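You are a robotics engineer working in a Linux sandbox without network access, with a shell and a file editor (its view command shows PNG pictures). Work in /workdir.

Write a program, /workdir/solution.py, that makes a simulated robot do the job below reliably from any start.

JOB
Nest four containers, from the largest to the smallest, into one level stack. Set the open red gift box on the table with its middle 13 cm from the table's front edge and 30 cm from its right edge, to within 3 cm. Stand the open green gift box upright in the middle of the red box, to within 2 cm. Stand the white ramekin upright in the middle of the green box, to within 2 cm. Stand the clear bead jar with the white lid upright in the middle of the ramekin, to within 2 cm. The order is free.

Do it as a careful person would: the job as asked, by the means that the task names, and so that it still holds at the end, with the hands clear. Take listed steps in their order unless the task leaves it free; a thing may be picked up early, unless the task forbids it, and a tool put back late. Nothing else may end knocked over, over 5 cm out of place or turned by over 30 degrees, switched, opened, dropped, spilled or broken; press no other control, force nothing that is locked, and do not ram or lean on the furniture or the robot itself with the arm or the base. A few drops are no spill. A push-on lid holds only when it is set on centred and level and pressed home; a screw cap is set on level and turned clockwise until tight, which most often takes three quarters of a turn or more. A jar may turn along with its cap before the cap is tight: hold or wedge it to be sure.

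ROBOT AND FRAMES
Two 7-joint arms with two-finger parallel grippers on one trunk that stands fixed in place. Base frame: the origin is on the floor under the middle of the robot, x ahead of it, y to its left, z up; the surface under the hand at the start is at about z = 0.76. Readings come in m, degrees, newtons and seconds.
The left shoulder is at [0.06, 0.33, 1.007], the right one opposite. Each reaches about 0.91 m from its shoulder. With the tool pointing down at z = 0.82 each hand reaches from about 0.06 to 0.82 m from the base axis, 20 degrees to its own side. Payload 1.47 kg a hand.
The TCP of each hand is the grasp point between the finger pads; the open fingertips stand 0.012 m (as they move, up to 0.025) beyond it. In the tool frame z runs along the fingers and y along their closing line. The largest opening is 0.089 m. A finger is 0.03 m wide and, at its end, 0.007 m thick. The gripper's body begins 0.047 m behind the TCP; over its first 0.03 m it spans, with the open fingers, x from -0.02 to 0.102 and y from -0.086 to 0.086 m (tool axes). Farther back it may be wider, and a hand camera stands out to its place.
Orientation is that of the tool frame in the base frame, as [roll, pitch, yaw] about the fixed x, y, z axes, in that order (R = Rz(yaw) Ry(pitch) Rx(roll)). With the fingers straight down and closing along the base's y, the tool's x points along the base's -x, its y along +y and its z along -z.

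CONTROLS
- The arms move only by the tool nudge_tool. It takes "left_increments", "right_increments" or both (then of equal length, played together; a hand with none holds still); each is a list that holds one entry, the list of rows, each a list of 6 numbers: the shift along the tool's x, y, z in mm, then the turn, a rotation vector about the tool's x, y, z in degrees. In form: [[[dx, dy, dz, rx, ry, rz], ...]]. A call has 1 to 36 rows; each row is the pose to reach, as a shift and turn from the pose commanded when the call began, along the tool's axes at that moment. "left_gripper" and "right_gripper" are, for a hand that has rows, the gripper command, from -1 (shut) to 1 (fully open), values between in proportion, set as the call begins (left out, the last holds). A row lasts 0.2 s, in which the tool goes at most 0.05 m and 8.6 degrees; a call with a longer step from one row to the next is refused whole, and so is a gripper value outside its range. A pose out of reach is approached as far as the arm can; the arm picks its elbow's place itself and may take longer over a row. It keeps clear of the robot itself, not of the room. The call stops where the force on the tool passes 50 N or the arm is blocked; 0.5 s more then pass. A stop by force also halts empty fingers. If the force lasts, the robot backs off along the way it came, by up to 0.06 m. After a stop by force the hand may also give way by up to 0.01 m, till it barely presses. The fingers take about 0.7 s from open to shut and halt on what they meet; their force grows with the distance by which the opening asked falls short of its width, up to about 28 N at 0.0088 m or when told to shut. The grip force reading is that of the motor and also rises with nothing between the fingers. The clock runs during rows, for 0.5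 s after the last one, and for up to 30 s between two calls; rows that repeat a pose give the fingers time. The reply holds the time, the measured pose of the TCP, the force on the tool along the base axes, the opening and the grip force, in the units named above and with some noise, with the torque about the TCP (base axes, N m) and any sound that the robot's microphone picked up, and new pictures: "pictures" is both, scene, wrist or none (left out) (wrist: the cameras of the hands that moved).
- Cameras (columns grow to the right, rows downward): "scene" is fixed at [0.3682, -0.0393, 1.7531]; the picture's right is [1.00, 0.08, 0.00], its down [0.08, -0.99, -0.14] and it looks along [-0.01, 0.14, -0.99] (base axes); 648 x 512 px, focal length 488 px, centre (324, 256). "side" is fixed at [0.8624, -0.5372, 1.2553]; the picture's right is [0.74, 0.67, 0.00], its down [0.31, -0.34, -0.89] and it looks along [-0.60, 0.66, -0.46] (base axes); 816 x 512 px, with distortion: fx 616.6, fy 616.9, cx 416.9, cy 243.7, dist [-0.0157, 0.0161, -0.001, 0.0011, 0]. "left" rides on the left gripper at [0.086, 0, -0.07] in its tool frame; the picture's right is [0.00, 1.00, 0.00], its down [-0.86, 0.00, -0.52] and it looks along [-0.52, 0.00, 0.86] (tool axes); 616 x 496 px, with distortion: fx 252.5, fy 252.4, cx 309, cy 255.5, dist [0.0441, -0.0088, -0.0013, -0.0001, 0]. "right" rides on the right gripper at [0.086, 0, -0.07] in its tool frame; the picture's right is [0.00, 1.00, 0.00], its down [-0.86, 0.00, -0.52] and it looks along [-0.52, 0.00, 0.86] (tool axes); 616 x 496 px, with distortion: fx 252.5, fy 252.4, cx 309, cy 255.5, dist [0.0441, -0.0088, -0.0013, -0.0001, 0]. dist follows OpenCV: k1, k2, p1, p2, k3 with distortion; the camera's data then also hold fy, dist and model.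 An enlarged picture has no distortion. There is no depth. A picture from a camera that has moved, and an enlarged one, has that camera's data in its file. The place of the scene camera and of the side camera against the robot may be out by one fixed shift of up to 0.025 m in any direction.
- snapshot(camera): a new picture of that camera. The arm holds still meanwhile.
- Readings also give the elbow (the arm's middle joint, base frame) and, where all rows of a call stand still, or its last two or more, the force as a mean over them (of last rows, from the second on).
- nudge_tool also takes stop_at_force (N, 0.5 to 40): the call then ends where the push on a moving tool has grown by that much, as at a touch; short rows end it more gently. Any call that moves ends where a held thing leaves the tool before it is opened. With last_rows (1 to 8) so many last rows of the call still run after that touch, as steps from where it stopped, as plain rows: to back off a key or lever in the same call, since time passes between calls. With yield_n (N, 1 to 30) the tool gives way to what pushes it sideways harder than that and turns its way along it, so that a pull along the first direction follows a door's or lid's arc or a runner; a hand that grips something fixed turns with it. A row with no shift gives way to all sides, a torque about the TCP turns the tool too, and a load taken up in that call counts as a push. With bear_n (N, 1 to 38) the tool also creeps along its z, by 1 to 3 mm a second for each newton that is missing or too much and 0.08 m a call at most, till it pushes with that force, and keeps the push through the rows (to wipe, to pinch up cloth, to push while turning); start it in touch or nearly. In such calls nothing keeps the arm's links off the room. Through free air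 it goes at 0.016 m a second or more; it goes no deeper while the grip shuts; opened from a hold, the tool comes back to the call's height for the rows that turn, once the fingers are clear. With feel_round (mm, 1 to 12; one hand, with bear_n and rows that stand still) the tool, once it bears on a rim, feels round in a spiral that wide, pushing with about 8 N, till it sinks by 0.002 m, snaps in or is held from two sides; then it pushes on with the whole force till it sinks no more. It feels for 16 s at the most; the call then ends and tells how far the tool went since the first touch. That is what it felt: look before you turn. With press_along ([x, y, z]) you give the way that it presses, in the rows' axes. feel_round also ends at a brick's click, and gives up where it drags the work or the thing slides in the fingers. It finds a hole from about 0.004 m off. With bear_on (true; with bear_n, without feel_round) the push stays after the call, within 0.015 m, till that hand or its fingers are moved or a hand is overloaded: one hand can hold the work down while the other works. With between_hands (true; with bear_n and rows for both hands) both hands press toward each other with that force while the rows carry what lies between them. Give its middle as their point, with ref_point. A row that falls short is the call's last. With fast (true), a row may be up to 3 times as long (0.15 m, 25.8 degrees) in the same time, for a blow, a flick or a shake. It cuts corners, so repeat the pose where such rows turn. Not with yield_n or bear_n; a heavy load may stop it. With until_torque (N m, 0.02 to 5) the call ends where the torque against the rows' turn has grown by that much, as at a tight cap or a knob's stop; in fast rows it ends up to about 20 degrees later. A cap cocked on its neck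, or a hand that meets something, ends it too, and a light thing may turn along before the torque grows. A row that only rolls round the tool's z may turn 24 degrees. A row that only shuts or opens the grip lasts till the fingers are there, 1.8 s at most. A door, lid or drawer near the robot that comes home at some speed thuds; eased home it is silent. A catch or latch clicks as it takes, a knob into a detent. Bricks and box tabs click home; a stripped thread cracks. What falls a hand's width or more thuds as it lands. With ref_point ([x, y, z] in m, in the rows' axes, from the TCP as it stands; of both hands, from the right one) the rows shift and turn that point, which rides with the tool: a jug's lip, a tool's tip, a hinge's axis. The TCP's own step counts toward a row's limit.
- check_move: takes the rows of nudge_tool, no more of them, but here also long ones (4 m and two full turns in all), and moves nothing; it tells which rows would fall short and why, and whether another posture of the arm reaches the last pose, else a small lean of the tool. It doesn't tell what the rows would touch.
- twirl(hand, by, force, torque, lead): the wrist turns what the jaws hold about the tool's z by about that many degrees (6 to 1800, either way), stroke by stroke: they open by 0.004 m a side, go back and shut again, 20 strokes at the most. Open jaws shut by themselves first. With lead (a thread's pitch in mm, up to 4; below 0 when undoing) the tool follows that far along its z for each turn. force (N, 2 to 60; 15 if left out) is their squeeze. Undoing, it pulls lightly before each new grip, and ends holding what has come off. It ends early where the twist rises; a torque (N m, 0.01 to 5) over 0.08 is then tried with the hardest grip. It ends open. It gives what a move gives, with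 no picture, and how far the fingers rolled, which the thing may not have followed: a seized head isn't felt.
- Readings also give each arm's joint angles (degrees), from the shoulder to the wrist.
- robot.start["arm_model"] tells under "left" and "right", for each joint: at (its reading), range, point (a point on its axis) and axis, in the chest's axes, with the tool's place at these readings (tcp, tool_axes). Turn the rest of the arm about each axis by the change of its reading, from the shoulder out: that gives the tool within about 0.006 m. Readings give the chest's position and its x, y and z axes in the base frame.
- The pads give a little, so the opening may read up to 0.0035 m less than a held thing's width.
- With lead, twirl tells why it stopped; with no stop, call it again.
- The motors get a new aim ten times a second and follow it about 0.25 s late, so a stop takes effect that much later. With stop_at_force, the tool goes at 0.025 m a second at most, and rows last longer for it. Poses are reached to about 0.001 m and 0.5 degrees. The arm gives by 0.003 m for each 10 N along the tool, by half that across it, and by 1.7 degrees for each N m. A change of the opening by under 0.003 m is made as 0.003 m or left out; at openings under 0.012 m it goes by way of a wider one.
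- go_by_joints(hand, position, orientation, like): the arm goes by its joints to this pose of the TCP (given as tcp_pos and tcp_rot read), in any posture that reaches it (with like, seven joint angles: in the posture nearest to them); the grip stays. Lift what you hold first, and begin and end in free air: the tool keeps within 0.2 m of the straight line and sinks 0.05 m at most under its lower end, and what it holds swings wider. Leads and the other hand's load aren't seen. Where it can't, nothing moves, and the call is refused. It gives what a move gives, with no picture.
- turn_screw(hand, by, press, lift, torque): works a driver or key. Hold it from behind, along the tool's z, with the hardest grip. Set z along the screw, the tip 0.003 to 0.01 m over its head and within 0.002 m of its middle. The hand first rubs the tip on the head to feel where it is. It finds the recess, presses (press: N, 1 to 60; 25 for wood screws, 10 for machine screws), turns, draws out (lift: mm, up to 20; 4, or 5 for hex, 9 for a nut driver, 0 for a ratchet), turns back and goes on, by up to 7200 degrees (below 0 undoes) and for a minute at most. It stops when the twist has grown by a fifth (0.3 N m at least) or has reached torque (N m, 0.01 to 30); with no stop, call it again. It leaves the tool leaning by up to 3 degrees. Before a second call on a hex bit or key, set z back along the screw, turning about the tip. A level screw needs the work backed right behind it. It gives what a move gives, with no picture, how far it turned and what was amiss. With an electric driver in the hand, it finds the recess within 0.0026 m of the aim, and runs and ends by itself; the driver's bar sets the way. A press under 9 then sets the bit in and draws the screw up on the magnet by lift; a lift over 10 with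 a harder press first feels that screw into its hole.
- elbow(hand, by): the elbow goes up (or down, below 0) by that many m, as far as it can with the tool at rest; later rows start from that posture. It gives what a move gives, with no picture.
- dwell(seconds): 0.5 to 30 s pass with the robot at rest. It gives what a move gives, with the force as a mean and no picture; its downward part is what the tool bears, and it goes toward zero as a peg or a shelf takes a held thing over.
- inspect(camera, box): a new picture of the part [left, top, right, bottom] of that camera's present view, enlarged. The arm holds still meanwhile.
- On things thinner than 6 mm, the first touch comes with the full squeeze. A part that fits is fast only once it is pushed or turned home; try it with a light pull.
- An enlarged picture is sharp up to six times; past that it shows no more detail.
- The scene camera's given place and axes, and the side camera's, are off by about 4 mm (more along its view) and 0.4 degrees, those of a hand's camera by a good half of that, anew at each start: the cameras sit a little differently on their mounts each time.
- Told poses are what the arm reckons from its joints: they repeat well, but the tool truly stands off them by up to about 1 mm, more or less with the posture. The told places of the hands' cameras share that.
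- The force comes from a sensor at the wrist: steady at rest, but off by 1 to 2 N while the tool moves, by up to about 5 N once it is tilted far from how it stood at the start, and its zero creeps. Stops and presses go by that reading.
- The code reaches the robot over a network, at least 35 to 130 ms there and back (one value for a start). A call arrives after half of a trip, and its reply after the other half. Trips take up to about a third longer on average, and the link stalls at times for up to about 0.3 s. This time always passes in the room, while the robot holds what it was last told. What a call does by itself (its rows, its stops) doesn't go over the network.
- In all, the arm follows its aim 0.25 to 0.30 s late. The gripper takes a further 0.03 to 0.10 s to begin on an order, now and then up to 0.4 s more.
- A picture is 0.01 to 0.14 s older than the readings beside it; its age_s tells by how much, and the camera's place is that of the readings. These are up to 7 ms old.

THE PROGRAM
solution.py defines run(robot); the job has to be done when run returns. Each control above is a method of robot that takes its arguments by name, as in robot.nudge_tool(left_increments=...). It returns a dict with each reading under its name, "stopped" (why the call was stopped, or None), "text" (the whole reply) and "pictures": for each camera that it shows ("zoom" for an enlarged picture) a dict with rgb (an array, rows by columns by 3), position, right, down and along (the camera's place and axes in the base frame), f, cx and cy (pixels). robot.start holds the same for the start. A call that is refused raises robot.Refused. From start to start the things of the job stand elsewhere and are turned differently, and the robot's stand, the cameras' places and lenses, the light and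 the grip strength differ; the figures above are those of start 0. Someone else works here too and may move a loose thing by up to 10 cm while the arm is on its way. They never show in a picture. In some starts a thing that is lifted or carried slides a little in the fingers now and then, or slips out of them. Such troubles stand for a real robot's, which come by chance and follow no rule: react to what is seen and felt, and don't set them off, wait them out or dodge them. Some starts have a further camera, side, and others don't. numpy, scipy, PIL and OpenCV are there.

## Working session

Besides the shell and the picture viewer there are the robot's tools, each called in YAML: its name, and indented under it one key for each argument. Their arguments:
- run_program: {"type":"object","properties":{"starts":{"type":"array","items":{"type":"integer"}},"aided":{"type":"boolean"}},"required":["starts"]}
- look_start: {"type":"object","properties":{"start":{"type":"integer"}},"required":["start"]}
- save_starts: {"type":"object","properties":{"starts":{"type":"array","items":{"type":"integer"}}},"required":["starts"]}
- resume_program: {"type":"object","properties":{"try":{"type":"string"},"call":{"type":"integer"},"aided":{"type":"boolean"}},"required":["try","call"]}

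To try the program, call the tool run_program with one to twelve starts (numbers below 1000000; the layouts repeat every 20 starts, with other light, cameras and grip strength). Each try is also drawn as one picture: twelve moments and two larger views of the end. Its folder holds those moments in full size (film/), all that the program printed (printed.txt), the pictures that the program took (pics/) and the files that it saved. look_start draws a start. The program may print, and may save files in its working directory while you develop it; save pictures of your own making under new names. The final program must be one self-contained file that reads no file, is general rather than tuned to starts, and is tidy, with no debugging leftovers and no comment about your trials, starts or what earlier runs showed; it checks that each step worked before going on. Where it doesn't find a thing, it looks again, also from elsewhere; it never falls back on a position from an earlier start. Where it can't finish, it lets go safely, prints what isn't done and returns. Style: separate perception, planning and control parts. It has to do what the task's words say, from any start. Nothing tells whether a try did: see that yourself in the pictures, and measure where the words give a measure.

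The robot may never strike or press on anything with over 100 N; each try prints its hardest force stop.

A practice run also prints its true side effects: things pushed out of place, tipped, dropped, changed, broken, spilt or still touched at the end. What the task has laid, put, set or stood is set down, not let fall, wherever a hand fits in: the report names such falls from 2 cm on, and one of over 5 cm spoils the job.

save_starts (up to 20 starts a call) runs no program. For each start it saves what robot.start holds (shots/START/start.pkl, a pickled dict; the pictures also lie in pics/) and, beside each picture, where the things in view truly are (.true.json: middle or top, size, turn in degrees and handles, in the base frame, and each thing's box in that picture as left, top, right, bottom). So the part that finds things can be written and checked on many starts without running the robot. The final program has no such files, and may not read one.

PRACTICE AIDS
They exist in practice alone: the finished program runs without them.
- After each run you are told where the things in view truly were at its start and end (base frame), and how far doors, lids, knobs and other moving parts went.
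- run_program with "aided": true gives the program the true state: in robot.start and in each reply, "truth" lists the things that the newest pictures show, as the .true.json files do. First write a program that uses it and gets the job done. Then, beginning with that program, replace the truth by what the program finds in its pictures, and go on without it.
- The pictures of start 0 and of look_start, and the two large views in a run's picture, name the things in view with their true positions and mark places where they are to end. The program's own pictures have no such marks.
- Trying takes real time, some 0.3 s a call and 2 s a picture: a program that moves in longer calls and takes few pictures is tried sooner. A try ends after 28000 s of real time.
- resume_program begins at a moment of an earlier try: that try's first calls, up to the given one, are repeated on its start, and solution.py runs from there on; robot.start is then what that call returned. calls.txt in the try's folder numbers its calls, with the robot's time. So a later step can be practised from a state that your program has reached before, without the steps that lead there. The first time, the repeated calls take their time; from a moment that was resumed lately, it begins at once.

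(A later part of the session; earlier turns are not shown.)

```bash
cd /workdir && ls && cat build.sh && wc -l src/*.py && cat src/p0_head.py src/p1_perc.py
```

```text
build.sh
dev
pics
runs
shots
solution.py
src
start0
#!/bin/bash
cd /workdir; cat src/p*.py > solution.py
if [ "$1" = dev ]; then cat dev/hook.py >> solution.py; fi
python -c "import ast;ast.parse(open('solution.py').read())"; wc -l solution.py
  272 src/p0_head.py
  211 src/p1_perc.py
  239 src/p2_perc.py
  259 src/p3_plan.py
  465 src/p4_ctrl.py
 1446 total
"""Nest a red box, a green box, a ramekin and a bead jar into one stack.

The file has four parts: the shapes of the things and of the hand, perception
(outline search and edge fitting in the pictures), planning (grasps, goals and
carrying heights) and control (arm moves and the checked steps of the job).
Lengths are in metres, poses are 4 x 4 matrices in the base frame, and a thing's
own frame sits in the middle of its underside with z up.
"""
import contextlib
import itertools

import cv2
import numpy as np
from scipy import ndimage
from scipy.spatial.transform import Rotation

TABLE_Z = 0.76
FROM_FRONT, FROM_RIGHT = 0.13, 0.30
UP = np.array([0.0, 0.0, 1.0])


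# ---------------------------------------------------------------------------
# Geometry and shapes
# ---------------------------------------------------------------------------

def unit(v):
    return v / np.maximum(np.linalg.norm(v, axis=-1, keepdims=True), 1e-12)


def turn(axis, degrees):
    return Rotation.from_euler(axis, degrees, degrees=True).as_matrix()


def make_pose(position, rotation=np.eye(3)):
    pose = np.eye(4)
    pose[:3, :3], pose[:3, 3] = rotation, position
    return pose


def upright(x, y, z, yaw=0.0):
    return make_pose([x, y, z], turn("z", yaw))


def shifted(pose, shift):
    return make_pose(pose[:3, 3] + shift, pose[:3, :3])


def inverse(pose):
    return make_pose(-pose[:3, :3].T @ pose[:3, 3], pose[:3, :3].T)


def transform(pose, points):
    return np.asarray(points) @ pose[:3, :3].T + pose[:3, 3]


def yaw_of(pose):
    return np.degrees(np.arctan2(pose[1, 0], pose[0, 0]))


def tilt_of(pose):
    return np.degrees(np.arccos(np.clip(pose[2, 2], -1, 1)))


def wrap(degrees, period=360.0):
    return (degrees + period / 2) % period - period / 2


def apart(a, b):
    """Level distance between two poses."""
    return float(np.linalg.norm(a[:2, 3] - b[:2, 3]))


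def overhang(thing, pose):
    """How much higher or lower than its middle the edge of a leaning thing's underside is."""
    return thing.radius * np.linalg.norm(pose[2, :2]) if thing.round else np.abs(pose[2, :2]) @ thing.half


def top_of(thing, pose):
    return pose[2, 3] + thing.height * pose[2, 2] + overhang(thing, pose)


def bottom_of(thing, pose):
    return pose[2, 3] - overhang(thing, pose)


def turned_like(thing, pose, other):
    """The same placing of a symmetric thing, with its axes as near to the other's as can be."""
    change = yaw_of(inverse(pose) @ other)
    return pose @ upright(0, 0, 0, change if thing.round else change - wrap(change, thing.period))


def compass(count):
    """Level unit vectors, evenly spread."""
    angles = np.arange(count) * 2 * np.pi / count
    return np.stack([np.cos(angles), np.sin(angles), np.zeros(count)], 1)


class Solid:
    """A convex body given by its faces; the first face is its top."""

    def __init__(self, normals, offsets):
        self.normals, self.offsets = np.asarray(normals, float), np.asarray(offsets, float)

    @classmethod
    def block(cls, low, high):
        axes = np.eye(3)[::-1]
        return cls(np.vstack([axes, -axes]), np.r_[high[::-1], -np.array(low[::-1])])

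    @classmethod
    def drum(cls, radius, height):
        return cls(np.vstack([UP, -UP, compass(16)]), np.r_[height, 0, [radius] * 16])

    def at(self, pose, margin=0.0):
        normals = self.normals @ pose[:3, :3].T
        return Solid(normals, self.offsets + normals @ pose[:3, 3] + margin)

    def distance(self, points):
        return (points @ self.normals.T - self.offsets).max(-1)

    def hides(self, points, eye):
        """Which points it hides from the eye; what lies within it shows through its top."""
        room = self.offsets - points @ self.normals.T
        rate = (eye - points) @ self.normals.T
        crossing = room / np.where(np.abs(rate) < 1e-9, 1e-9, rate)
        leaving = np.where(rate > -1e-9, crossing, np.inf)
        entering = np.where(rate > -1e-9, -np.inf, crossing).max(1)
        met = np.maximum(entering, 0) < np.minimum(leaving.min(1), 1)
        return met & ~((entering <= 0) & (leaving.argmin(1) == 0))


class Box:
    """An open card box, white inside; x runs along its longer side."""

    wall, floor = 0.003, 0.004
    lining = 0.0008          # from the outer face to where the rim turns from colour to white
    round, hollow = False, True
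    darkest = -0.9           # log brightness of its white parts against the table top

    def __init__(self, name, length, width, height, channel, contrast):
        self.name, self.height, self.contrast = name, height, contrast
        self.half = np.array([length, width]) / 2
        self.radius = float(np.linalg.norm(self.half))
        self.period = 90.0 if length == width else 180.0
        self.solid = Solid.block([*-self.half, 0], [*self.half, height])
        self.tint = np.eye(3)[2] - np.eye(3)[channel]
        self.paint = np.eye(3)[channel] - np.eye(3)[1 - channel]
        self.sharp = (1 - np.eye(3)[channel]) / 2

    def rim(self, per_side):
        """Points, tangents and outward normals of the line where the rim turns white."""
        half = np.r_[self.half - self.lining, 0]
        along = np.linspace(-0.92, 0.92, per_side)[:, None]
        parts = []
        for out in compass(4).round():
            tangent = np.cross(UP, out)
            points = out * half + along * tangent * half + UP * self.height
            parts.append([points, np.tile(tangent, (per_side, 1)), np.tile(out, (per_side, 1))])
        return [np.vstack(part) for part in zip(*parts)]

    def outside(self, points):
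        """Level distance of points in its own frame from its outline; below 0 within it."""
        return (np.abs(points[..., :2]) - self.half).max(-1)

    def rings(self):
        points, _, outward = self.rim(10)
        return [(points, outward, 0)]

    def edges(self, eye):
        """Visible edge points, their tangents, outward directions and kinds, in its own frame."""
        points, tangents, outward = self.rim(36)
        return points, tangents, outward, np.zeros(len(points), int)


class Round:
    """A round thing, outlined by rounded rings: (radius, height, roundness) of each."""

    round = True
    period = 360.0
    paint = None

    def __init__(self, name, radius, height, top, bottom, tint, contrast, wall=0.0, floor=0.0):
        self.name, self.radius, self.height, self.contrast = name, radius, height, contrast
        self.top, self.bottom, self.wall, self.floor = top, bottom, wall, floor
        self.hollow = wall > 0
        self.darkest = -0.9 if self.hollow else 0.0
        self.solid = Solid.drum(radius, height)
        self.tint = np.array(tint, float)

    def outside(self, points):
        """Level distance of points in its own frame from its outline; below 0 within it."""
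        return np.linalg.norm(points[..., :2], axis=-1) - self.radius

    def rings(self):
        """Level outlines, and whether each shows on the far (-1) or near (1) side."""
        out = compass(32)
        return [(out * (radius + bend) + UP * z, out, side)
                for (radius, z, bend), side in ((self.top, -1), (self.bottom, 1))]

    def edges(self, eye):
        """Visible edge points, their tangents, outward directions and kinds, in its own frame."""
        out = compass(96)
        tangents = np.cross(UP, out)
        flank = unit(out * (self.top[1] - self.bottom[1])
                     - UP * (self.top[0] + self.top[2] - self.bottom[0] - self.bottom[2]))
        parts = []
        for ring, sign in ((self.top, 1), (self.bottom, 1), (self.top, -1))[:2 + self.hollow]:
            centres = out * ring[0] + UP * ring[1]
            sight = unit(eye - centres)
            normal = unit(np.cross(tangents, sight))
            facing = (flank * sight).sum(1)
            if sign < 0:
                shown = facing > 0.05
            else:
                shown = facing > 0.05 if ring is self.bottom else facing < -0.02
            points = centres + sign * ring[2] * normal
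            parts.append([points[shown], tangents[shown], normal[shown],
                          np.full(shown.sum(), 1 if sign > 0 else 2)])
        return [np.concatenate(part) for part in zip(*parts)]


class OpenFingers:
    """The outline of the fully open fingers as the hand camera sees it, in the tool frame."""

    height, tint, sharp, paint = 0.0, -np.ones(3) / 3, -np.ones(3) / 3, np.zeros(3)
    round = False
    # One finger's outer edge, its tip, and the end and back of its pad: from, to, outward.
    lines = [((0.016, 0.0512, 0.0075), (0.016, 0.0512, -0.004), (0, 1, 0)),
             ((0.016, 0.0472, 0.0091), (0.016, 0.0502, 0.0091), (0, 0, 1)),
             ((0.010, 0.0450, 0.0114), (-0.011, 0.0450, 0.0114), (0, -1, 0)),
             ((-0.0157, 0.0450, 0.007), (-0.0157, 0.0450, -0.020), (0, -1, 0))]

    def edges(self, eye):
        parts = []
        for mirror in np.array([[1, 1, 1], [1, -1, 1]]):
            for start, end, out in np.array(self.lines) * mirror:
                parts.append([np.linspace(start, end, 14), np.tile(unit(end - start), (14, 1)),
                              np.tile(out, (14, 1)), np.zeros(14, int)])
        return [np.concatenate(part) for part in zip(*parts)]


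RED = Box("red box", 0.140, 0.140, 0.042, channel=0, contrast=0.14)
GREEN = Box("green box", 0.130, 0.100, 0.052, channel=1, contrast=0.0)
RAMEKIN = Round("ramekin", 0.045, 0.046, top=(0.0427, 0.0450, 0.0023), bottom=(0.0388, 0.0034, 0.004),
                tint=(-1, 0, 1), contrast=0.12, wall=0.0085, floor=0.008)
JAR = Round("bead jar", 0.031, 0.084, top=(0.0295, 0.0832, 0.001), bottom=(0.0303, 0.0728, 0.0005),
            tint=(-0.5, 0, 1), contrast=0.2)
THINGS = (RED, GREEN, RAMEKIN, JAR)


def fingertip(width):
    """How far the fingertips stand beyond the TCP at this opening."""
    return 0.0235 - 0.0115 * (width / 0.089) ** 2.5


def hand_blocks(width):
    """The fingers, their links and the palm, as (low, high) corners in the tool frame."""
    tip, gap = fingertip(width), width / 2
    blocks = [([-0.025, -0.06, -0.12], [0.025, 0.06, -0.047])]
    for reach, thick, near, far in ((0.016, 0.007, 0, 0.017), (0.016, 0.0125, 0.017, 0.040),
                                    (0.018, 0.016, 0.040, 0.050), (0.018, 0.027, 0.050, 0.059),
                                    (0.018, 0.042, 0.059, 0.075)):
        blocks.append(([-reach, gap, tip - far], [reach, gap + thick, tip - near]))
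        blocks.append(([-reach, -gap - thick, tip - far], [reach, -gap, tip - near]))
    return blocks


def hand_points(width):
    """Points on the leading faces of the fingers, the palm, the camera and the housing."""
    housing = [([0.06, -0.022, -0.09], [0.102, 0.022, -0.056]), ([-0.07, -0.03, -0.15], [0.06, 0.03, -0.09])]
    return np.array([(x, y, high[2]) for low, high in hand_blocks(width) + housing
                     for x in np.linspace(low[0], high[0], 3) for y in np.linspace(low[1], high[1], 3)])


# ---------------------------------------------------------------------------
# Perception
# ---------------------------------------------------------------------------

class View:
    """One picture with its camera; a hand camera's view also knows the hand that is in it."""

    def __init__(self, picture, tool=None, width=None, mount=np.eye(4), wood=None):
        self.rgb = np.asarray(picture["rgb"], np.float32)
        self.log = np.log(cv2.GaussianBlur(self.rgb, (0, 0), 0.7) + 12)
        self.eye = np.asarray(picture["position"], float)
        self.axes = unit(np.array([picture[k] for k in ("right", "down", "along")], float))
        self.focal = np.array([picture["f"], picture.get("fy", picture["f"])], float)
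        self.centre = np.array([picture["cx"], picture["cy"]], float) - 0.5
        self.dist = np.r_[np.asarray(picture.get("dist", []), float), np.zeros(5)][:5]
        self.size = np.array(self.rgb.shape[1::-1])
        self.tool = tool
        self.free = np.ones(self.rgb.shape[:2], np.float32)
        if tool is not None:
            correction = tool @ mount @ inverse(tool)
            self.eye, self.axes = transform(correction, self.eye), self.axes @ correction[:3, :3].T
            for low, high in hand_blocks(width):
                corners = np.array(np.meshgrid(*zip(np.array(low) - 0.002, np.array(high) + 0.002)))
                corners = corners.reshape(3, -1).T
                corners[:, 2] = np.maximum(corners[:, 2], -0.056)
                pixels = self.project(transform(tool, corners))[0]
                cv2.fillConvexPoly(self.free, cv2.convexHull(pixels.round().astype(np.int32)), 0.0)
        self.wood = wood_colour(self, wood)

    def project(self, points):
        """Pixels of the points, and whether each lies in the picture."""
        local = (np.asarray(points) - self.eye) @ self.axes.T
        depth = np.maximum(local[..., 2], 1e-3)
        x, y = local[..., 0] / depth, local[..., 1] / depth
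        r2 = np.minimum(x * x + y * y, 3.0)
        k1, k2, p1, p2, k3 = self.dist
        gain = 1 + r2 * (k1 + r2 * (k2 + r2 * k3))
        bent = np.stack([x * gain + 2 * p1 * x * y + p2 * (r2 + 2 * x * x),
                         y * gain + 2 * p2 * x * y + p1 * (r2 + 2 * y * y)], -1)
        pixels = np.clip(bent * self.focal + self.centre, -5000, 5000)
        inside = (local[..., 2] > 0.01) & (r2 < 3.0) & ((pixels > 3) & (pixels < self.size - 4)).all(-1)
        return pixels, inside

    @staticmethod
    def read(image, pixels):
        """The image's values at a two-dimensional array of pixels."""
        return cv2.remap(image, pixels.astype(np.float32), None, cv2.INTER_LINEAR,
                         borderMode=cv2.BORDER_REPLICATE)

    def look_up(self, points):
        """Log colours at a two-dimensional array of points, and whether each is in sight."""
        pixels, inside = self.project(points)
        return self.read(self.log, pixels), inside & (self.read(self.free, pixels) > 0.99)


def level_grid(low, high, cell, z):
    xs, ys = np.arange(low[0], high[0], cell), np.arange(low[1], high[1], cell)
    return np.stack(np.meshgrid(xs, ys, [z], indexing="ij"), -1)[:, :, 0]


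def search(view, thing, plane, low, high, count=3):
    """Poses on a part of the plane at which the thing's outline best matches the view, with their scores."""
    cell, sectors = 0.003, 24
    pad = int(thing.radius / cell) + 2
    eye = transform(inverse(plane), view.eye)
    layers = []
    for points, outward, side in thing.rings():
        grid = level_grid(np.array(low) - pad * cell, np.array(high) + pad * cell, cell, points[0, 2])
        colour, seen = view.look_up(transform(plane, grid))
        seen = ndimage.binary_erosion(seen)
        tint = cv2.GaussianBlur((colour @ thing.tint).astype(np.float32), (0, 0), 0.7)
        slope = np.stack(np.gradient(tint), -1)
        steep = np.linalg.norm(slope, axis=-1) + 1e-6
        maps = []
        for out in compass(sectors)[:, :2]:
            match = np.clip(steep / 0.06, 0, 1) * np.clip((-(slope @ out) / steep - 0.75) / 0.15, 0, 1)
            shown = seen & (side * ((eye[:2] - grid[..., :2]) @ out) >= 0)
            maps.append(((match * shown).astype(np.float32), shown.astype(np.float32)))
        layers.append((points, outward, maps))
    rows, columns = np.array(grid.shape[:2]) - 2 * pad
    best, best_yaw = np.zeros((2, rows, columns), np.float32)
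    for yaw in [0.0] if thing.round else np.arange(0, thing.period, 4.0):
        total, shown = np.zeros((2, rows, columns), np.float32)
        rotation = turn("z", yaw)
        for points, outward, maps in layers:
            corners = pad + np.round(points @ rotation.T / cell).astype(int)
            facing = np.arctan2(*(outward @ rotation.T).T[1::-1]) / (2 * np.pi)
            for (i, j, _), sector in zip(corners, np.round(facing * sectors).astype(int)):
                match, seen = maps[sector % sectors]
                total += match[i:i + rows, j:j + columns]
                shown += seen[i:i + rows, j:j + columns]
        score = total / np.maximum(shown, 0.75 * len(layers[0][0]))
        best_yaw[score > best] = yaw
        best = np.maximum(best, score)
    peaks = np.argwhere((best == ndimage.maximum_filter(best, 9)) & (best > 0.35))
    peaks = sorted(peaks, key=lambda peak: -best[tuple(peak)])[:count]
    return [(plane @ upright(*grid[i + pad, j + pad, :2], 0, best_yaw[i, j]), best[i, j]) for i, j in peaks]


class Fit:
    """A thing's pose as fitted to one view. Shown is the share of its outline that is in sight,
    support the share of that which the picture bears out, colour the change of colour across it,
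    and evidence its length in pixels that is borne out, less the length that is not."""

    def __init__(self, pose, support=0.0, shown=0.0, colour=0.0, evidence=0.0):
        self.pose, self.support, self.shown, self.colour, self.evidence = pose, support, shown, colour, evidence

    @property
    def merit(self):
        return self.support * min(1.0, self.shown / 0.6) ** 0.5


def edge_samples(view, thing, pose, blockers):
    """The thing's visible edge points with their pixels, image normals and pixels per metre."""
    points, tangents, outward, kinds = thing.edges(transform(inverse(pose), view.eye))
    whole = max(len(points), 1)
    points, tangents, outward = transform(pose, points), tangents @ pose[:3, :3].T, outward @ pose[:3, :3].T
    pixels, keep = view.project(points)
    if keep.any():
        keep &= view.read(view.free, pixels[None])[0] > 0.99
    for solid in blockers:
        keep &= ~solid.hides(points, view.eye)
    points, pixels, tangents, outward = points[keep], pixels[keep], tangents[keep], outward[keep]
    along = unit(view.project(points + 1e-4 * tangents)[0] - pixels)
    normals = along[:, ::-1] * [1, -1]
    scale = ((view.project(points + 1e-4 * outward)[0] - pixels) * normals).sum(1) / 1e-4
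    return points, pixels, normals * np.sign(scale)[:, None], kinds[keep], keep.sum() / whole


def edge_offsets(view, thing, pixels, normals, kinds, reach, by_tint, close_up):
    """For each sample, how far along its normal the nearest strong edge lies, and its strength.
    Close up, a box's rim also has to show its thin coloured line."""
    steps = np.arange(-np.ceil(reach.max()) - 3, np.ceil(reach.max()) + 3.01, 0.5)
    line = pixels[:, None] + steps[None, :, None] * normals[:, None]
    side = (normals[:, ::-1] * [1, -1])[:, None]
    profile = sum(view.read(view.rgb, line + k * side) for k in (-1.5, 0, 1.5)) / 3
    level = ndimage.uniform_filter1d(profile.mean(-1), 17, axis=1)[..., None] + 20
    slope = ndimage.gaussian_filter1d(profile, 1.6, axis=1, order=1) * 2 / level
    paling = -ndimage.gaussian_filter1d(np.log(profile + 12) @ thing.tint, 2.6, axis=1, order=1) * 2
    if thing.round:
        contrast = np.linalg.norm(slope, axis=-1) / np.sqrt(3)
        outline = np.maximum(paling, 0) * 2 + contrast * 0.3 if by_tint else contrast + np.maximum(paling, 0) * 0.7
        response = np.where(kinds[:, None] == 1, outline, slope.mean(-1))
    elif by_tint:
        response = paling * 1.5
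    elif close_up:
        paint = ndimage.uniform_filter1d(np.log(profile + 12) @ thing.paint, 3, axis=1)
        rise = np.roll(paint, -2, axis=1) - np.roll(paint, 6, axis=1)
        response = -slope @ thing.sharp * np.clip(ndimage.maximum_filter1d(rise, 5, axis=1) / 0.04 - 0.5, 0, 1)
    else:
        tinted = np.clip(ndimage.maximum_filter1d(paling, 5, axis=1) / 0.01 - 0.5, 0, 1)
        response = np.maximum(-slope @ thing.sharp * tinted, np.minimum(paling, 0.025 + 0.1 * paling))
    response = response * (view.read(view.free, line) > 0.5)
    inner = response[:, 1:-1]
    peak = (inner >= response[:, :-2]) & (inner > response[:, 2:])
    nearness = np.clip(1 - 0.5 * (steps[1:-1] / reach[:, None]) ** 2, 0, 1) * (np.abs(steps[1:-1]) <= reach[:, None])
    rating = np.sqrt(np.maximum(inner, 0)) * peak * nearness
    index = rating.argmax(1)
    row = np.arange(len(index))
    before, at, after = response[row, index], response[row, index + 1], response[row, index + 2]
    offsets = steps[index + 1] + 0.25 * (before - after) / np.minimum(before - 2 * at + after, -1e-9)
    found = rating[row, index] > 0
    return np.where(found, offsets, 0), np.where(found, at, 0)


def fit(view, thing, start, spread, blockers=(), reach=0.008, axes=np.eye(3), close_up=False):
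    """Fit the thing's edges to the view. Spread tells how far it may be from the start:
    along the three axes, then about them in degrees."""
    pose = start.copy()
    frame = np.kron(np.eye(2), axes)
    stiffness = frame @ np.diag(1 / np.r_[spread[:3], np.radians(spread[3:])] ** 2) @ frame.T
    moved = np.zeros(6)
    passes = [(r, True) for r in (reach, reach * 0.6) if r > 0.003] + [(0.003, False), (0.002, False), (0.0015, False)]
    for span, by_tint in passes:
        points, pixels, normals, kinds, shown = edge_samples(view, thing, pose, blockers)
        if len(points) < 12:
            return Fit(start)
        zoom = view.focal[0] / ((points - view.eye) @ view.axes[2])
        window = np.clip(span * zoom, 2.5, 30)
        offsets, strength = edge_offsets(view, thing, pixels, normals, kinds, window, by_tint, close_up)
        middle = transform(pose, UP * thing.height)
        by_shift = np.stack([((view.project(points + 1e-4 * axis)[0] - pixels) * normals).sum(1) / 1e-4
                             for axis in np.eye(3)], 1)
        jacobian = np.hstack([by_shift, np.cross(points - middle, by_shift)])
        trust = np.clip((strength - 0.01) / 0.04, 0, 1) * 1.5
        step = np.zeros(6)
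        for softness in (1.0, 0.6, 0.4, 0.3, 0.2, 0.2):
            weight = trust / (1 + ((offsets - jacobian @ step) / np.maximum(softness * window, 0.6)) ** 2) ** 2
            step = np.linalg.solve(jacobian.T @ (jacobian * weight[:, None]) + stiffness,
                                   jacobian.T @ (weight * offsets) - stiffness @ moved)
        moved += step
        rotation = Rotation.from_rotvec(step[3:]).as_matrix()
        pose = make_pose(middle + step[:3] + rotation @ (pose[:3, 3] - middle), rotation @ pose[:3, :3])
    close = np.abs(offsets - jacobian @ step) < np.maximum(1.6 if thing in (RED, GREEN) else 1.0, 0.0006 * zoom)
    matched = close * np.clip((strength - 0.01) / 0.02, 0, 1)
    gaps = np.linalg.norm(np.diff(pixels, axis=0), axis=1)
    lengths = np.minimum(np.r_[gaps, np.inf], np.r_[np.inf, gaps]).clip(0, 20)
    inside, outside = (view.read(view.log, (pixels + k * normals)[None])[0] for k in (-3.5, 2.0))
    colour = float(np.mean((outside - inside) @ (-thing.tint if thing.round else thing.paint)))
    return Fit(pose, matched.mean(), shown, colour, lengths @ (2.5 * matched - 1.5))


def camera_mount(picture, tool):
    """How the hand camera sits off its told place (tool frame), from a picture of the open fingers."""
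    view = View(picture)
    fits = [fit(view, OpenFingers(), shifted(tool, view.axes[2] * depth), [0.004, 0.004, 0.004, 0.05, 0.05, 0.05])
            for depth in (-0.004, 0.0, 0.004)]
    best = max(fits, key=lambda found: found.support)
    return inverse(best.pose) @ tool if best.support > 0.55 else None
```

```bash
cd /workdir && cat src/p2_perc.py
```

```text
def wood_colour(view, known):
    """The log colour of the bare table top in this view, or None. Until it is known for
    this camera, it is taken to be the warmest of the colours that are common there."""
    colour, seen = view.look_up(level_grid((0.3, -0.35), (0.6, 0.45), 0.005, TABLE_Z))
    colour = colour[seen]
    if known is None:
        if len(colour) < 500:
            return None
        samples = colour[::20]
        red, blue, bright = against_wood(colour, samples[:, None])
        alike = ((np.abs(red) < 0.03) & (np.abs(blue) < 0.03) & (np.abs(bright) < 0.25)).sum(1)
        common = samples[alike > 0.3 * alike.max()]
        known = common[np.argmax(common[:, 0] - common[:, 2])]
    woody = is_wood(colour, known)
    return np.median(colour[woody], 0) if woody.sum() > 50 else known


def against_wood(colour, wood):
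    """Redness, blueness and brightness of log colours, relative to the table top."""
    change = colour - wood
    return change[..., 0] - change[..., 1], change[..., 2] - change[..., 1], change[..., 1]


def is_wood(colour, wood):
    red, blue, bright = against_wood(colour, wood)
    return (np.abs(red) < 0.055) & (np.abs(blue) < 0.085) & (bright > -0.8) & (bright < 0.35)


def whiteness(view, thing, pose, blockers):
    """The share of the thing's top or opening that is as white as it should be."""
    reach = thing.radius if thing.round else np.r_[thing.half, 0]
    points = np.array([0.3, 0.55, 0.8])[:, None, None] * compass(16) * reach + UP * thing.height
    points = transform(pose, points.reshape(-1, 3))
    (colour,), (seen,) = view.look_up(points[None])
    for solid in blockers:
        seen &= ~solid.hides(points, view.eye) & (solid.distance(points) > 0)
    red, blue, bright = against_wood(colour[seen], view.wood)
    white = (red < -0.05) & (red > -0.22) & (blue > 0.11) & (blue < 0.34) & (bright > thing.darkest)
    return float(white.sum() / max(seen.sum(), 8))


WORKSPACE = (0.05, -0.7), (0.95, 0.7)
STANDING = [0.01, 0.01, 0.0003, 0.1, 0.1, 6]
LEANING = [0.01, 0.01, 0.01, 8, 8, 6]


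def nested_z(thing):
    """The height of the thing's underside in the finished stack."""
    return TABLE_Z + sum(lower.floor for lower in THINGS[:THINGS.index(thing)])


def at_rest(thing, pose):
    """The pose set exactly upright on the table or in the stack, if it is nearly so; else None."""
    z = min((TABLE_Z, nested_z(thing)), key=lambda height: abs(height - pose[2, 3]))
    if abs(z - pose[2, 3]) > 0.008 or tilt_of(pose) > 6:
        return None
    return upright(*transform(pose, UP * thing.height)[:2], z, yaw_of(pose))


def is_credible(view, thing, found, blockers):
    """Whether a fit has the thing's outline and its colours."""
    return (view.wood is not None and found.merit > (0.55 if thing.round else 0.65)
            and found.colour > thing.contrast and whiteness(view, thing, found.pose, blockers) > 0.88)


def sightings(view, thing, base_z, blockers=()):
    """Credible fits of the thing, standing upright at this height."""
    fits = [fit(view, thing, start, STANDING, blockers)
            for start, _ in search(view, thing, upright(0, 0, base_z), *WORKSPACE)]
    return [found for found in fits if is_credible(view, thing, found, blockers)]


def leaning_sightings(view, thing, place, blockers):
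    """Credible fits of the thing near this place, leaning or on top of something."""
    angles = (12, 24, 36, 50) if thing.hollow else (12,)
    leans = [np.zeros(3)] + [np.radians(angle) * axis for angle in angles for axis in compass(min(angle // 2, 16))]
    starts = []
    for lean in Rotation.from_rotvec(leans).as_matrix():
        for offset in np.arange(-0.045, 0.07, 0.015):
            plane = make_pose(np.r_[place[:2], TABLE_Z + 0.02] + offset * lean[:, 2], lean)
            starts += [(pose, score) for pose, score in search(view, thing, plane, (-0.1, -0.1), (0.1, 0.1), 1)
                       if -0.01 < bottom_of(thing, pose) - TABLE_Z < 0.066]
    starts = sorted(starts, key=lambda start: -start[1])[:30]
    fits = [fit(view, thing, start, LEANING, blockers) for start, _ in starts]
    return [found for found in fits if found.support > 0.65 and is_credible(view, thing, found, blockers)
            and -0.006 < bottom_of(thing, found.pose) - TABLE_Z < 0.062]


def locate(views, thing):
    """Where on the table the views best agree that the thing stands, or None."""
    found = []
    for view in views:
        best = max(sightings(view, thing, TABLE_Z), key=lambda f: f.merit, default=None)
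        if best is not None:
            found.append((best.merit * (0.5 if view.tool is None else 1.0), best.pose))
    if not found:
        return None
    votes = [weight + sum(w for w, other in found if apart(pose, other) < 0.04) for weight, pose in found]
    return found[int(np.argmax(votes))][1]


def follow(view, thing, pose, blockers):
    """The best fit of a thing that should be within a centimetre of where it was."""
    standing, found = at_rest(thing, pose), Fit(None)
    for shift in [] if standing is None else [np.zeros(3), *0.005 * compass(4)]:
        tried = fit(view, thing, shifted(standing, shift), STANDING, blockers)
        found = tried if tried.support > found.support else found
        if found.support > 0.9:
            break
    if found.support < 0.7:
        leaning = fit(view, thing, pose, LEANING, blockers)
        if leaning.support > found.support + 0.15:
            found = leaning
    return found if found.support > 0.5 and found.shown > 0.12 else Fit(None)


def track(view, thing, pose, blockers):
    """The pose of a thing that should be within a centimetre of where it was, or None."""
    return follow(view, thing, pose, blockers).pose


def seek(view, thing, pose, blockers):
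    """The pose of a thing in a close view, or None: where it was, upright anywhere on the table
    or in the stack, or else leaning on something near by."""
    found = follow(view, thing, pose, blockers)
    if found.support < 0.9:
        elsewhere = [f for z in {TABLE_Z, nested_z(thing)} for f in sightings(view, thing, z, blockers)]
        found = max([found] + [f for f in elsewhere if f.merit > found.merit + 0.05], key=lambda f: f.merit)
    if found.support < 0.7:
        leaning = leaning_sightings(view, thing, pose[:3, 3], blockers)
        found = max([found] + [f for f in leaning if f.support > found.support + 0.1], key=lambda f: f.evidence)
    return found.pose


def unlikeliness(change):
    """How much evidence, in pixels, it takes to believe that a held thing has moved so in the tool frame."""
    along, _, slide = change[:3, 3]
    return 5 * tilt_of(change) + 3000 * abs(along) + 700 * abs(slide) + 15000 * max(0.0, -slide - 0.005)


def held_pose(view, thing, hold):
    """The pose of a held thing in the tool frame, given how it last sat there; or None.
    It may since have slid down the pads and, if it was dragged, along them or askew."""
    spread = [0.004, 0.0007, 0.008, 2, 4, 2] if thing is RAMEKIN else [0.0015, 0.0007, 0.008, 0.6, 0.8, 0.6]
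    best, best_score, support = None, 0.0, 0.0
    for swing, along in itertools.product(sorted(range(-42, 43, 6), key=abs), (0, 0.007, -0.007, 0.014, -0.014)):
        for slide in (0, 0.007, -0.007, 0.014, 0.021, 0.028, 0.035):
            start = view.tool @ make_pose([along, 0, slide], turn("y", swing)) @ hold
            found = fit(view, thing, start, spread, reach=0.005, axes=view.tool[:3, :3], close_up=True)
            pose = inverse(view.tool) @ found.pose
            score = found.evidence - unlikeliness(pose @ inverse(hold))
            if found.support > 0.55 and score > best_score:
                best, best_score, support = pose, score, found.support
        unmoved = support > 0.93 and np.abs(best - hold)[:3, 3].max() < 0.003
        if unmoved or (thing.round and support > 0.8):
            break
    return best


def table_edge(views, inward, middle, length, solids):
    """The innermost long straight line at which the wood ends, as (inward normal, offset).
    It is sought within 0.25 m and a few degrees of a line through the middle."""
    cell, stretches, run = 0.002, 24, 6
    across, along = np.arange(-0.25, 0.25, cell), np.linspace(-length / 2, length / 2, stretches * run)
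    normals = [turn("z", angle) @ inward for angle in np.arange(-8, 8.1, 1.0)]
    hits, looks = np.zeros((2, len(normals), len(across) - 6))
    for view in views:
        for k, normal in enumerate(normals):
            points = middle + across[:, None, None] * normal + along[:, None] * np.cross(UP, normal)
            colour, seen = view.look_up(points)
            colour = ndimage.uniform_filter1d(colour.reshape(-1, stretches, run, 3).mean(2), 3, axis=0)
            seen = seen.reshape(-1, stretches, run).all(2)
            for solid in solids:
                seen &= ~solid.hides(points[:, run // 2::run].reshape(-1, 3), view.eye).reshape(seen.shape)
            seen = seen[6:] & seen[:-6]
            step = np.linalg.norm(colour[6:] - colour[:-6], axis=-1)
            hits[k] += (np.clip((step - 0.07) / 0.08, 0, 1) * is_wood(colour[6:], view.wood) * seen).sum(1)
            looks[k] += seen.sum(1)
    scores = hits / np.maximum(looks, stretches)
    best = ndimage.gaussian_filter1d(scores.max(0), 1.5)
    peaks = np.flatnonzero((best == ndimage.maximum_filter1d(best, 11)) & (best > 0.5))
    if not len(peaks):
        return None
    near = np.abs(np.arange(len(best)) - peaks[-1]) <= 8
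    weights = np.maximum(scores * near - 0.85 * (scores * near).max(), 0)
    normal = unit(weights.sum(1) @ normals)
    return normal, float(normal @ middle + np.average(across[3:-3], weights=weights.sum(0)))


def table_corner(views, solids):
    """The pose of the table's front right corner, with x and y along its edges; or None."""
    views = [view for view in views if view.tool is not None and view.wood is not None]
    front = table_edge(views, np.eye(3)[0], np.array([0.22, 0.05, TABLE_Z]), 0.7, solids)
    if front is None:
        return None
    right = table_edge(views, np.cross(UP, front[0]), np.array([front[1] + 0.16, -0.42, TABLE_Z]), 0.28, solids)
    if right is None:
        return None
    x, y = np.linalg.solve([front[0][:2], right[0][:2]], [front[1], right[1]])
    return upright(x, y, TABLE_Z, np.degrees(np.arctan2(front[0][1], front[0][0])))


class Clutter:
    """An upper bound on the height of whatever else stands on the table. A point is known to be
    free once a camera has seen bare wood behind it."""

    cell = 0.005
    levels = np.arange(0, 0.171, 0.01)

    def __init__(self):
        self.grid = level_grid(*WORKSPACE, self.cell, TABLE_Z)
        self.heights = np.full(self.grid.shape[:2], self.levels[-1])

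    def carve(self, view):
        if view.wood is None:
            return
        bare = is_wood(cv2.GaussianBlur(view.log, (0, 0), 1.0), view.wood) * view.free
        bare = cv2.erode(bare, np.ones((3, 3)))
        for row, points in zip(self.heights, self.grid):
            unknown = np.flatnonzero(row > 0)
            if len(unknown):
                pixels, inside = view.project(points[unknown, None] + self.levels[:, None] * UP)
                free = inside & (view.read(bare, pixels) > 0.9)
                row[unknown] = np.minimum(row[unknown], np.where(free, self.levels, np.inf).min(1))

    def leave_out(self, thing, pose):
        """What stands at this place is one of the known things, not clutter."""
        self.heights[thing.outside(transform(inverse(pose), self.grid)) < 0.01] = 0

    def end_at(self, corner):
        """Nothing stands in the air in front of the table."""
        self.heights[transform(inverse(corner), self.grid)[..., 0] < 0.01] = 0

    def top(self, points):
        index = np.round((points[..., :2] - WORKSPACE[0]) / self.cell).astype(int)
        index = np.clip(index, 0, np.array(self.heights.shape) - 1)
        return TABLE_Z + self.heights[index[..., 0], index[..., 1]]
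```

```bash
cd /workdir && cat src/p3_plan.py
```

```text
# ---------------------------------------------------------------------------
# Planning
# ---------------------------------------------------------------------------

SHOULDERS = {"left": np.array([0.06, 0.33, 1.007]), "right": np.array([0.06, -0.33, 1.007])}
HANDEDNESS = {"left": 1, "right": -1}
TOOL_LENGTH, WRIST_REACH = 0.247, 0.68
TRAVEL_Z = 0.98              # the empty hand moves about at this height
CLEARANCE = 0.02             # under a carried thing


def pointing_down(heading, lean=0.0):
    """The tool's rotation with its camera facing along the heading and its fingers leaning that way."""
    return turn("z", heading) @ turn("y", -lean) @ np.diag([-1.0, 1.0, -1.0])


def bearing(side, position):
    away = position - SHOULDERS[side]
    return np.degrees(np.arctan2(away[1], away[0]))


def wrist_turn(side, tool):
    """How far the last joint stands from the middle of its range, in degrees."""
    heading = np.degrees(np.arctan2(-tool[0, 1], tool[1, 1]))
    return wrap(HANDEDNESS[side] * (heading - bearing(side, tool[:3, 3])) - 140)


def heading_of(side, tool):
    """The tool's heading, counted through the turn that the wrist can make."""
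    return bearing(side, tool[:3, 3]) + HANDEDNESS[side] * (140 + wrist_turn(side, tool))


def strain(side, tool):
    """A cost that grows as a tool pose nears the limits of the arm."""
    wrist = transform(tool, -TOOL_LENGTH * UP) - SHOULDERS[side]
    return (100 * max(0, np.linalg.norm(wrist) - WRIST_REACH) + 40 * max(0, 0.28 - np.linalg.norm(wrist[:2]))
            + 0.2 * max(0, abs(wrist_turn(side, tool)) - 150)
            + 0.02 * max(0, -HANDEDNESS[side] * bearing(side, tool[:3, 3]) - 45))


def blend(side, start, end, shares):
    """Tool rotations from one pose to another, turning the way that the wrist allows."""
    first, last = heading_of(side, start), heading_of(side, end)
    begin = turn("z", -first) @ start[:3, :3]
    change = Rotation.from_matrix(begin.T @ turn("z", -last) @ end[:3, :3]).as_rotvec()
    return [turn("z", first + share * (last - first)) @ begin @ Rotation.from_rotvec(share * change).as_matrix()
            for share in shares]


def line(side, start, end, step, swing=7.0):
    """Tool poses along the straight way, at most a step and a swing apart."""
    way = end[:3, 3] - start[:3, 3]
    turns = np.array([start[:3, :3]] + blend(side, start, end, np.arange(1, 9) / 8))
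    angle = np.degrees(Rotation.from_matrix(turns[:-1].transpose(0, 2, 1) @ turns[1:]).magnitude().sum())
    count = int(np.ceil(max(np.linalg.norm(way) / step, angle / swing, 1)))
    shares = np.arange(1, count + 1) / count
    return [make_pose(start[:3, 3] + share * way, rotation)
            for share, rotation in zip(shares, blend(side, start, end, shares))]


def backed(tool, distance):
    return shifted(tool, -distance * tool[:3, 2])


def withdrawn(tool):
    """The tool drawn back along its fingers to the travelling height."""
    return backed(tool, max(0.0, (tool[2, 3] - TRAVEL_Z) / tool[2, 2]))


def lookout(side, position, height=TRAVEL_Z):
    """A reachable tool pose from which the camera sees this place well."""
    heading = HANDEDNESS[side] * max(0.0, HANDEDNESS[side] * bearing(side, position))
    ahead = turn("z", heading)[:, 0]
    tools = [make_pose(np.r_[position[:2], height] + shift * ahead, pointing_down(heading))
             for shift in np.arange(-0.25, 0.2, 0.01)]
    return min(tools, key=lambda tool: strain(side, tool) + apart(tool, make_pose(position + 0.02 * ahead)))


class Terrain:
    """What a hand or a carried thing has to keep clear of: the clutter and the other things."""

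    def __init__(self, clutter, poses):
        self.clutter, self.poses = clutter, poses

    def things_top(self, points, margin, hollow=False):
        """The height of the known things near each point; with hollow, only their walls count."""
        top = np.full(points.shape[:-1], TABLE_Z)
        for thing, pose in self.poses.items():
            level = upright(*transform(pose, UP * thing.height), yaw_of(pose))
            outside = thing.outside(transform(inverse(level), points))
            near = outside < margin
            if hollow and thing.hollow:
                near &= outside > -thing.wall - margin
            top = np.where(near, np.maximum(top, top_of(thing, pose)), top)
        return top

    def top(self, points, margin):
        return np.maximum(self.things_top(points, margin), self.clutter.top(points))

    def crowding(self, tool, width):
        """A cost for how far the hand at this pose reaches into or near anything."""
        points = transform(tool, hand_points(width))
        cost = 0.0
        for margin, weight in ((0.0, 20.0), (0.004, 1.0), (0.012, 0.4)):
            cost += weight * (self.things_top(points, margin, hollow=True) + margin > points[:, 2]).any()
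        around = points + 0.012 * compass(4)[:, None]
        return cost + 200 * np.clip(self.clutter.top(around) - points[:, 2], 0, 0.05).mean()


class Handling:
    """How a thing is gripped: the width between the pads, the opening where there is room and where
    there is little, and how far the fingertips reach down past its top."""

    def __init__(self, width, wide, narrow, depth):
        self.width, self.wide, self.narrow, self.depth = width, wide, narrow, depth


HANDLING = {RED: Handling(0.003, 0.016, 0.016, 0.0315), GREEN: Handling(0.003, 0.016, 0.010, 0.0365),
            RAMEKIN: Handling(0.0085, 0.024, 0.015, 0.028), JAR: Handling(0.061, 0.084, 0.076, 0.036)}
ELBOW_ROOM = 0.004           # a nested thing stands this far off the middle, to make room for a finger


def grips(thing):
    """Tool poses in the thing's frame that hold it: the jar by its lid, the others by a wall."""
    handling = HANDLING[thing]
    z = thing.height - handling.depth + fingertip(handling.width)
    if thing is JAR:
        return [make_pose([0, 0, z], pointing_down(heading, lean))
                for heading in range(0, 360, 15) for lean in (0, 12, -12, 24, -24)]
    if thing is RAMEKIN:
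        walls = [(azimuth, thing.radius - 0.005, 3.0) for azimuth in range(0, 360, 15)]
    else:
        walls = [(azimuth, thing.half[1] - thing.wall / 2, 0.0) for azimuth in range(90, 450, int(thing.period))]
    return [upright(0, 0, 0, azimuth) @ make_pose([reach, 0, z], turn("y", flare) @ pointing_down(heading))
            for azimuth, reach, flare in walls for heading in (90, -90)]


def seats(thing, grip, container):
    """Poses, in the frame of what it goes into, in which a thing so gripped can be let go."""
    if container is None or thing is JAR:
        floor = 0.0 if container is None else container.floor
        return [upright(0, 0, floor, yaw) for yaw in range(0, 360, 30 if thing.round else int(thing.period))]
    azimuth = np.degrees(np.arctan2(grip[1, 3], grip[0, 3]))
    return [upright(0, 0, 0, side) @ upright(-ELBOW_ROOM, 0, container.floor, -azimuth)
            for side in range(0, 360, int(container.period))]


class Plan:
    """Which hand takes a thing by which grip and opening, and in which pose it sets it down."""

    def __init__(self, side, grip, opening, seat, cost):
        self.side, self.grip, self.opening, self.seat, self.cost = side, grip, opening, seat, cost


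def plans(thing, pose, container, base, terrain, tools):
    """All ways to move the thing from its pose to a seat on the base pose, the easiest first."""
    found = []
    for grip in grips(thing):
        take = pose @ grip
        crowding, opening = min((terrain.crowding(take, width) + extra, width)
                                for width, extra in ((HANDLING[thing].wide, 0.0), (HANDLING[thing].narrow, 0.5)))
        for side, tool in tools.items():
            cost = (crowding + 0.01 * (180 - tilt_of(take)) + strain(side, take) + strain(side, withdrawn(take))
                    + apart(tool, take) + 0.001 * abs(heading_of(side, take) - heading_of(side, tool)))
            for seat in seats(thing, grip, container):
                put = base @ seat @ grip
                swing = abs(heading_of(side, put) - heading_of(side, take))
                found.append(Plan(side, grip, opening, seat, cost + 0.004 * swing + strain(side, withdrawn(put))))
    return sorted(found, key=lambda plan: plan.cost)


def footprint(thing, margin=0.0):
    """Points that cover the thing's underside and a margin round it, in its own frame."""
    reach = thing.radius + margin + 0.008
    points = level_grid((-reach, -reach), (reach, reach), 0.008, 0.0).reshape(-1, 3)
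    return points[thing.outside(points) <= margin]


def carrying_path(side, thing, hold, start, end, terrain, clearance=CLEARANCE):
    """Tool poses that take a held thing from one pose to above another, no higher than is needed
    to keep the clearance, by the straight way or a bow that passes round an obstacle."""
    way = (end - start)[:3, 3] * [1, 1, 0]
    tools = start @ inverse(hold), end @ inverse(hold)
    swing = abs(heading_of(side, tools[1]) - heading_of(side, tools[0]))
    shares = np.linspace(0, 1, int(max(np.linalg.norm(way) / 0.014, (swing + tilt_of(start)) / 4.5)) + 2)
    rotations = blend(side, *tools, np.clip((shares - 0.1) / 0.8, 0, 1))
    body = np.vstack([footprint(thing, 0.012), footprint(thing, 0.012) + UP * thing.height])
    hand = transform(inverse(hold), hand_points(HANDLING[thing].width))
    best_cost, best = np.inf, None
    for bow in (0, 0.3, -0.3, 0.6, -0.6):
        places = start[:3, 3] * [1, 1, 0] + np.outer(shares, way) + np.outer(bow * shares * (1 - shares), np.cross(UP, way))
        gone = np.r_[0, np.cumsum(np.linalg.norm(np.diff(places, axis=0), axis=1))]
        poses = [make_pose(place, rotation @ hold[:3, :3]) for place, rotation in zip(places, rotations)]
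        needed = []
        for pose, distance in zip(poses, gone):
            margin = min(0.002 + 0.4 * distance, 0.012)
            points = transform(pose, np.vstack([body[thing.outside(body) <= margin], hand]))
            needed.append((terrain.top(points, 0.002) - points[:, 2]).max() + clearance)
        needed = ndimage.maximum_filter1d(needed, 3)
        heights = (needed - 2.0 * np.abs(gone - gone[:, None])).max(1)
        cost = heights.mean() + heights.max() + 0.3 * gone[-1]
        if cost < best_cost:
            best_cost, best = cost, [shifted(pose, UP * z) @ inverse(hold) for pose, z in zip(poses, heights)]
    return best


def is_free(thing, spot, terrain, corner, margin):
    """Whether there is bare table for the thing at this spot, with a margin all round."""
    points = transform(spot, footprint(thing, margin))
    return transform(inverse(corner), points)[:, :2].min() > 0 and terrain.top(points, 0.0).max() <= TABLE_Z


def is_caught(thing, pose, terrain):
    """Whether a held box reaches down to one of the other things, or into it."""
    below = transform(pose, footprint(thing, 0.004))
    return not thing.round and bottom_of(thing, pose) < terrain.things_top(below, 0.0).max() + 0.003


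def overlaps(thing, pose, other, other_pose, margin):
    """Whether, seen from above, the thing comes within the margin of the other one."""
    return other.outside(transform(inverse(other_pose) @ pose, footprint(thing))).min() < margin


def spare_spot(thing, pose, terrain, corner, goal):
    """The nearest pose on the table in which the thing can stand out of the way, or None."""
    places = transform(corner, level_grid((0.03, 0.03), (0.45, 0.9), 0.02, 0.0).reshape(-1, 3))
    for margin in (0.025, 0.01):
        for place in sorted(places, key=lambda p: np.linalg.norm(p - pose[:3, 3])):
            spot = upright(*place, yaw_of(pose))
            if is_free(thing, spot, terrain, corner, margin) and not overlaps(thing, spot, RED, goal, 0.03):
                return spot
    return None


def in_the_way(thing, poses, goal):
    """The smallest of the things that lie in or on this one or where it is to go, or None."""
    target, margin = (goal, 0.006) if thing is RED else (poses[RED], -0.006)
    for other in THINGS[:THINGS.index(thing):-1]:
        if other in poses and (overlaps(other, poses[other], thing, poses[thing], -0.006)
                               or overlaps(other, poses[other], RED, target, margin)):
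            return other
    return None


def engagement(thing, hold):
    """How far the fingertips reach down past the top of a thing so held."""
    return thing.height - transform(inverse(hold), UP * fingertip(HANDLING[thing].width))[2]


def is_placed(pose, goal):
    """Whether the red box stands level on the table, well within the distance allowed."""
    return at_rest(RED, pose) is not None and apart(pose, goal) < 0.024


def is_nested(thing, pose, container_pose):
    """Whether the thing stands upright in its container, well within the distance allowed."""
    return at_rest(thing, pose) is not None and apart(pose, container_pose) < 0.015
```

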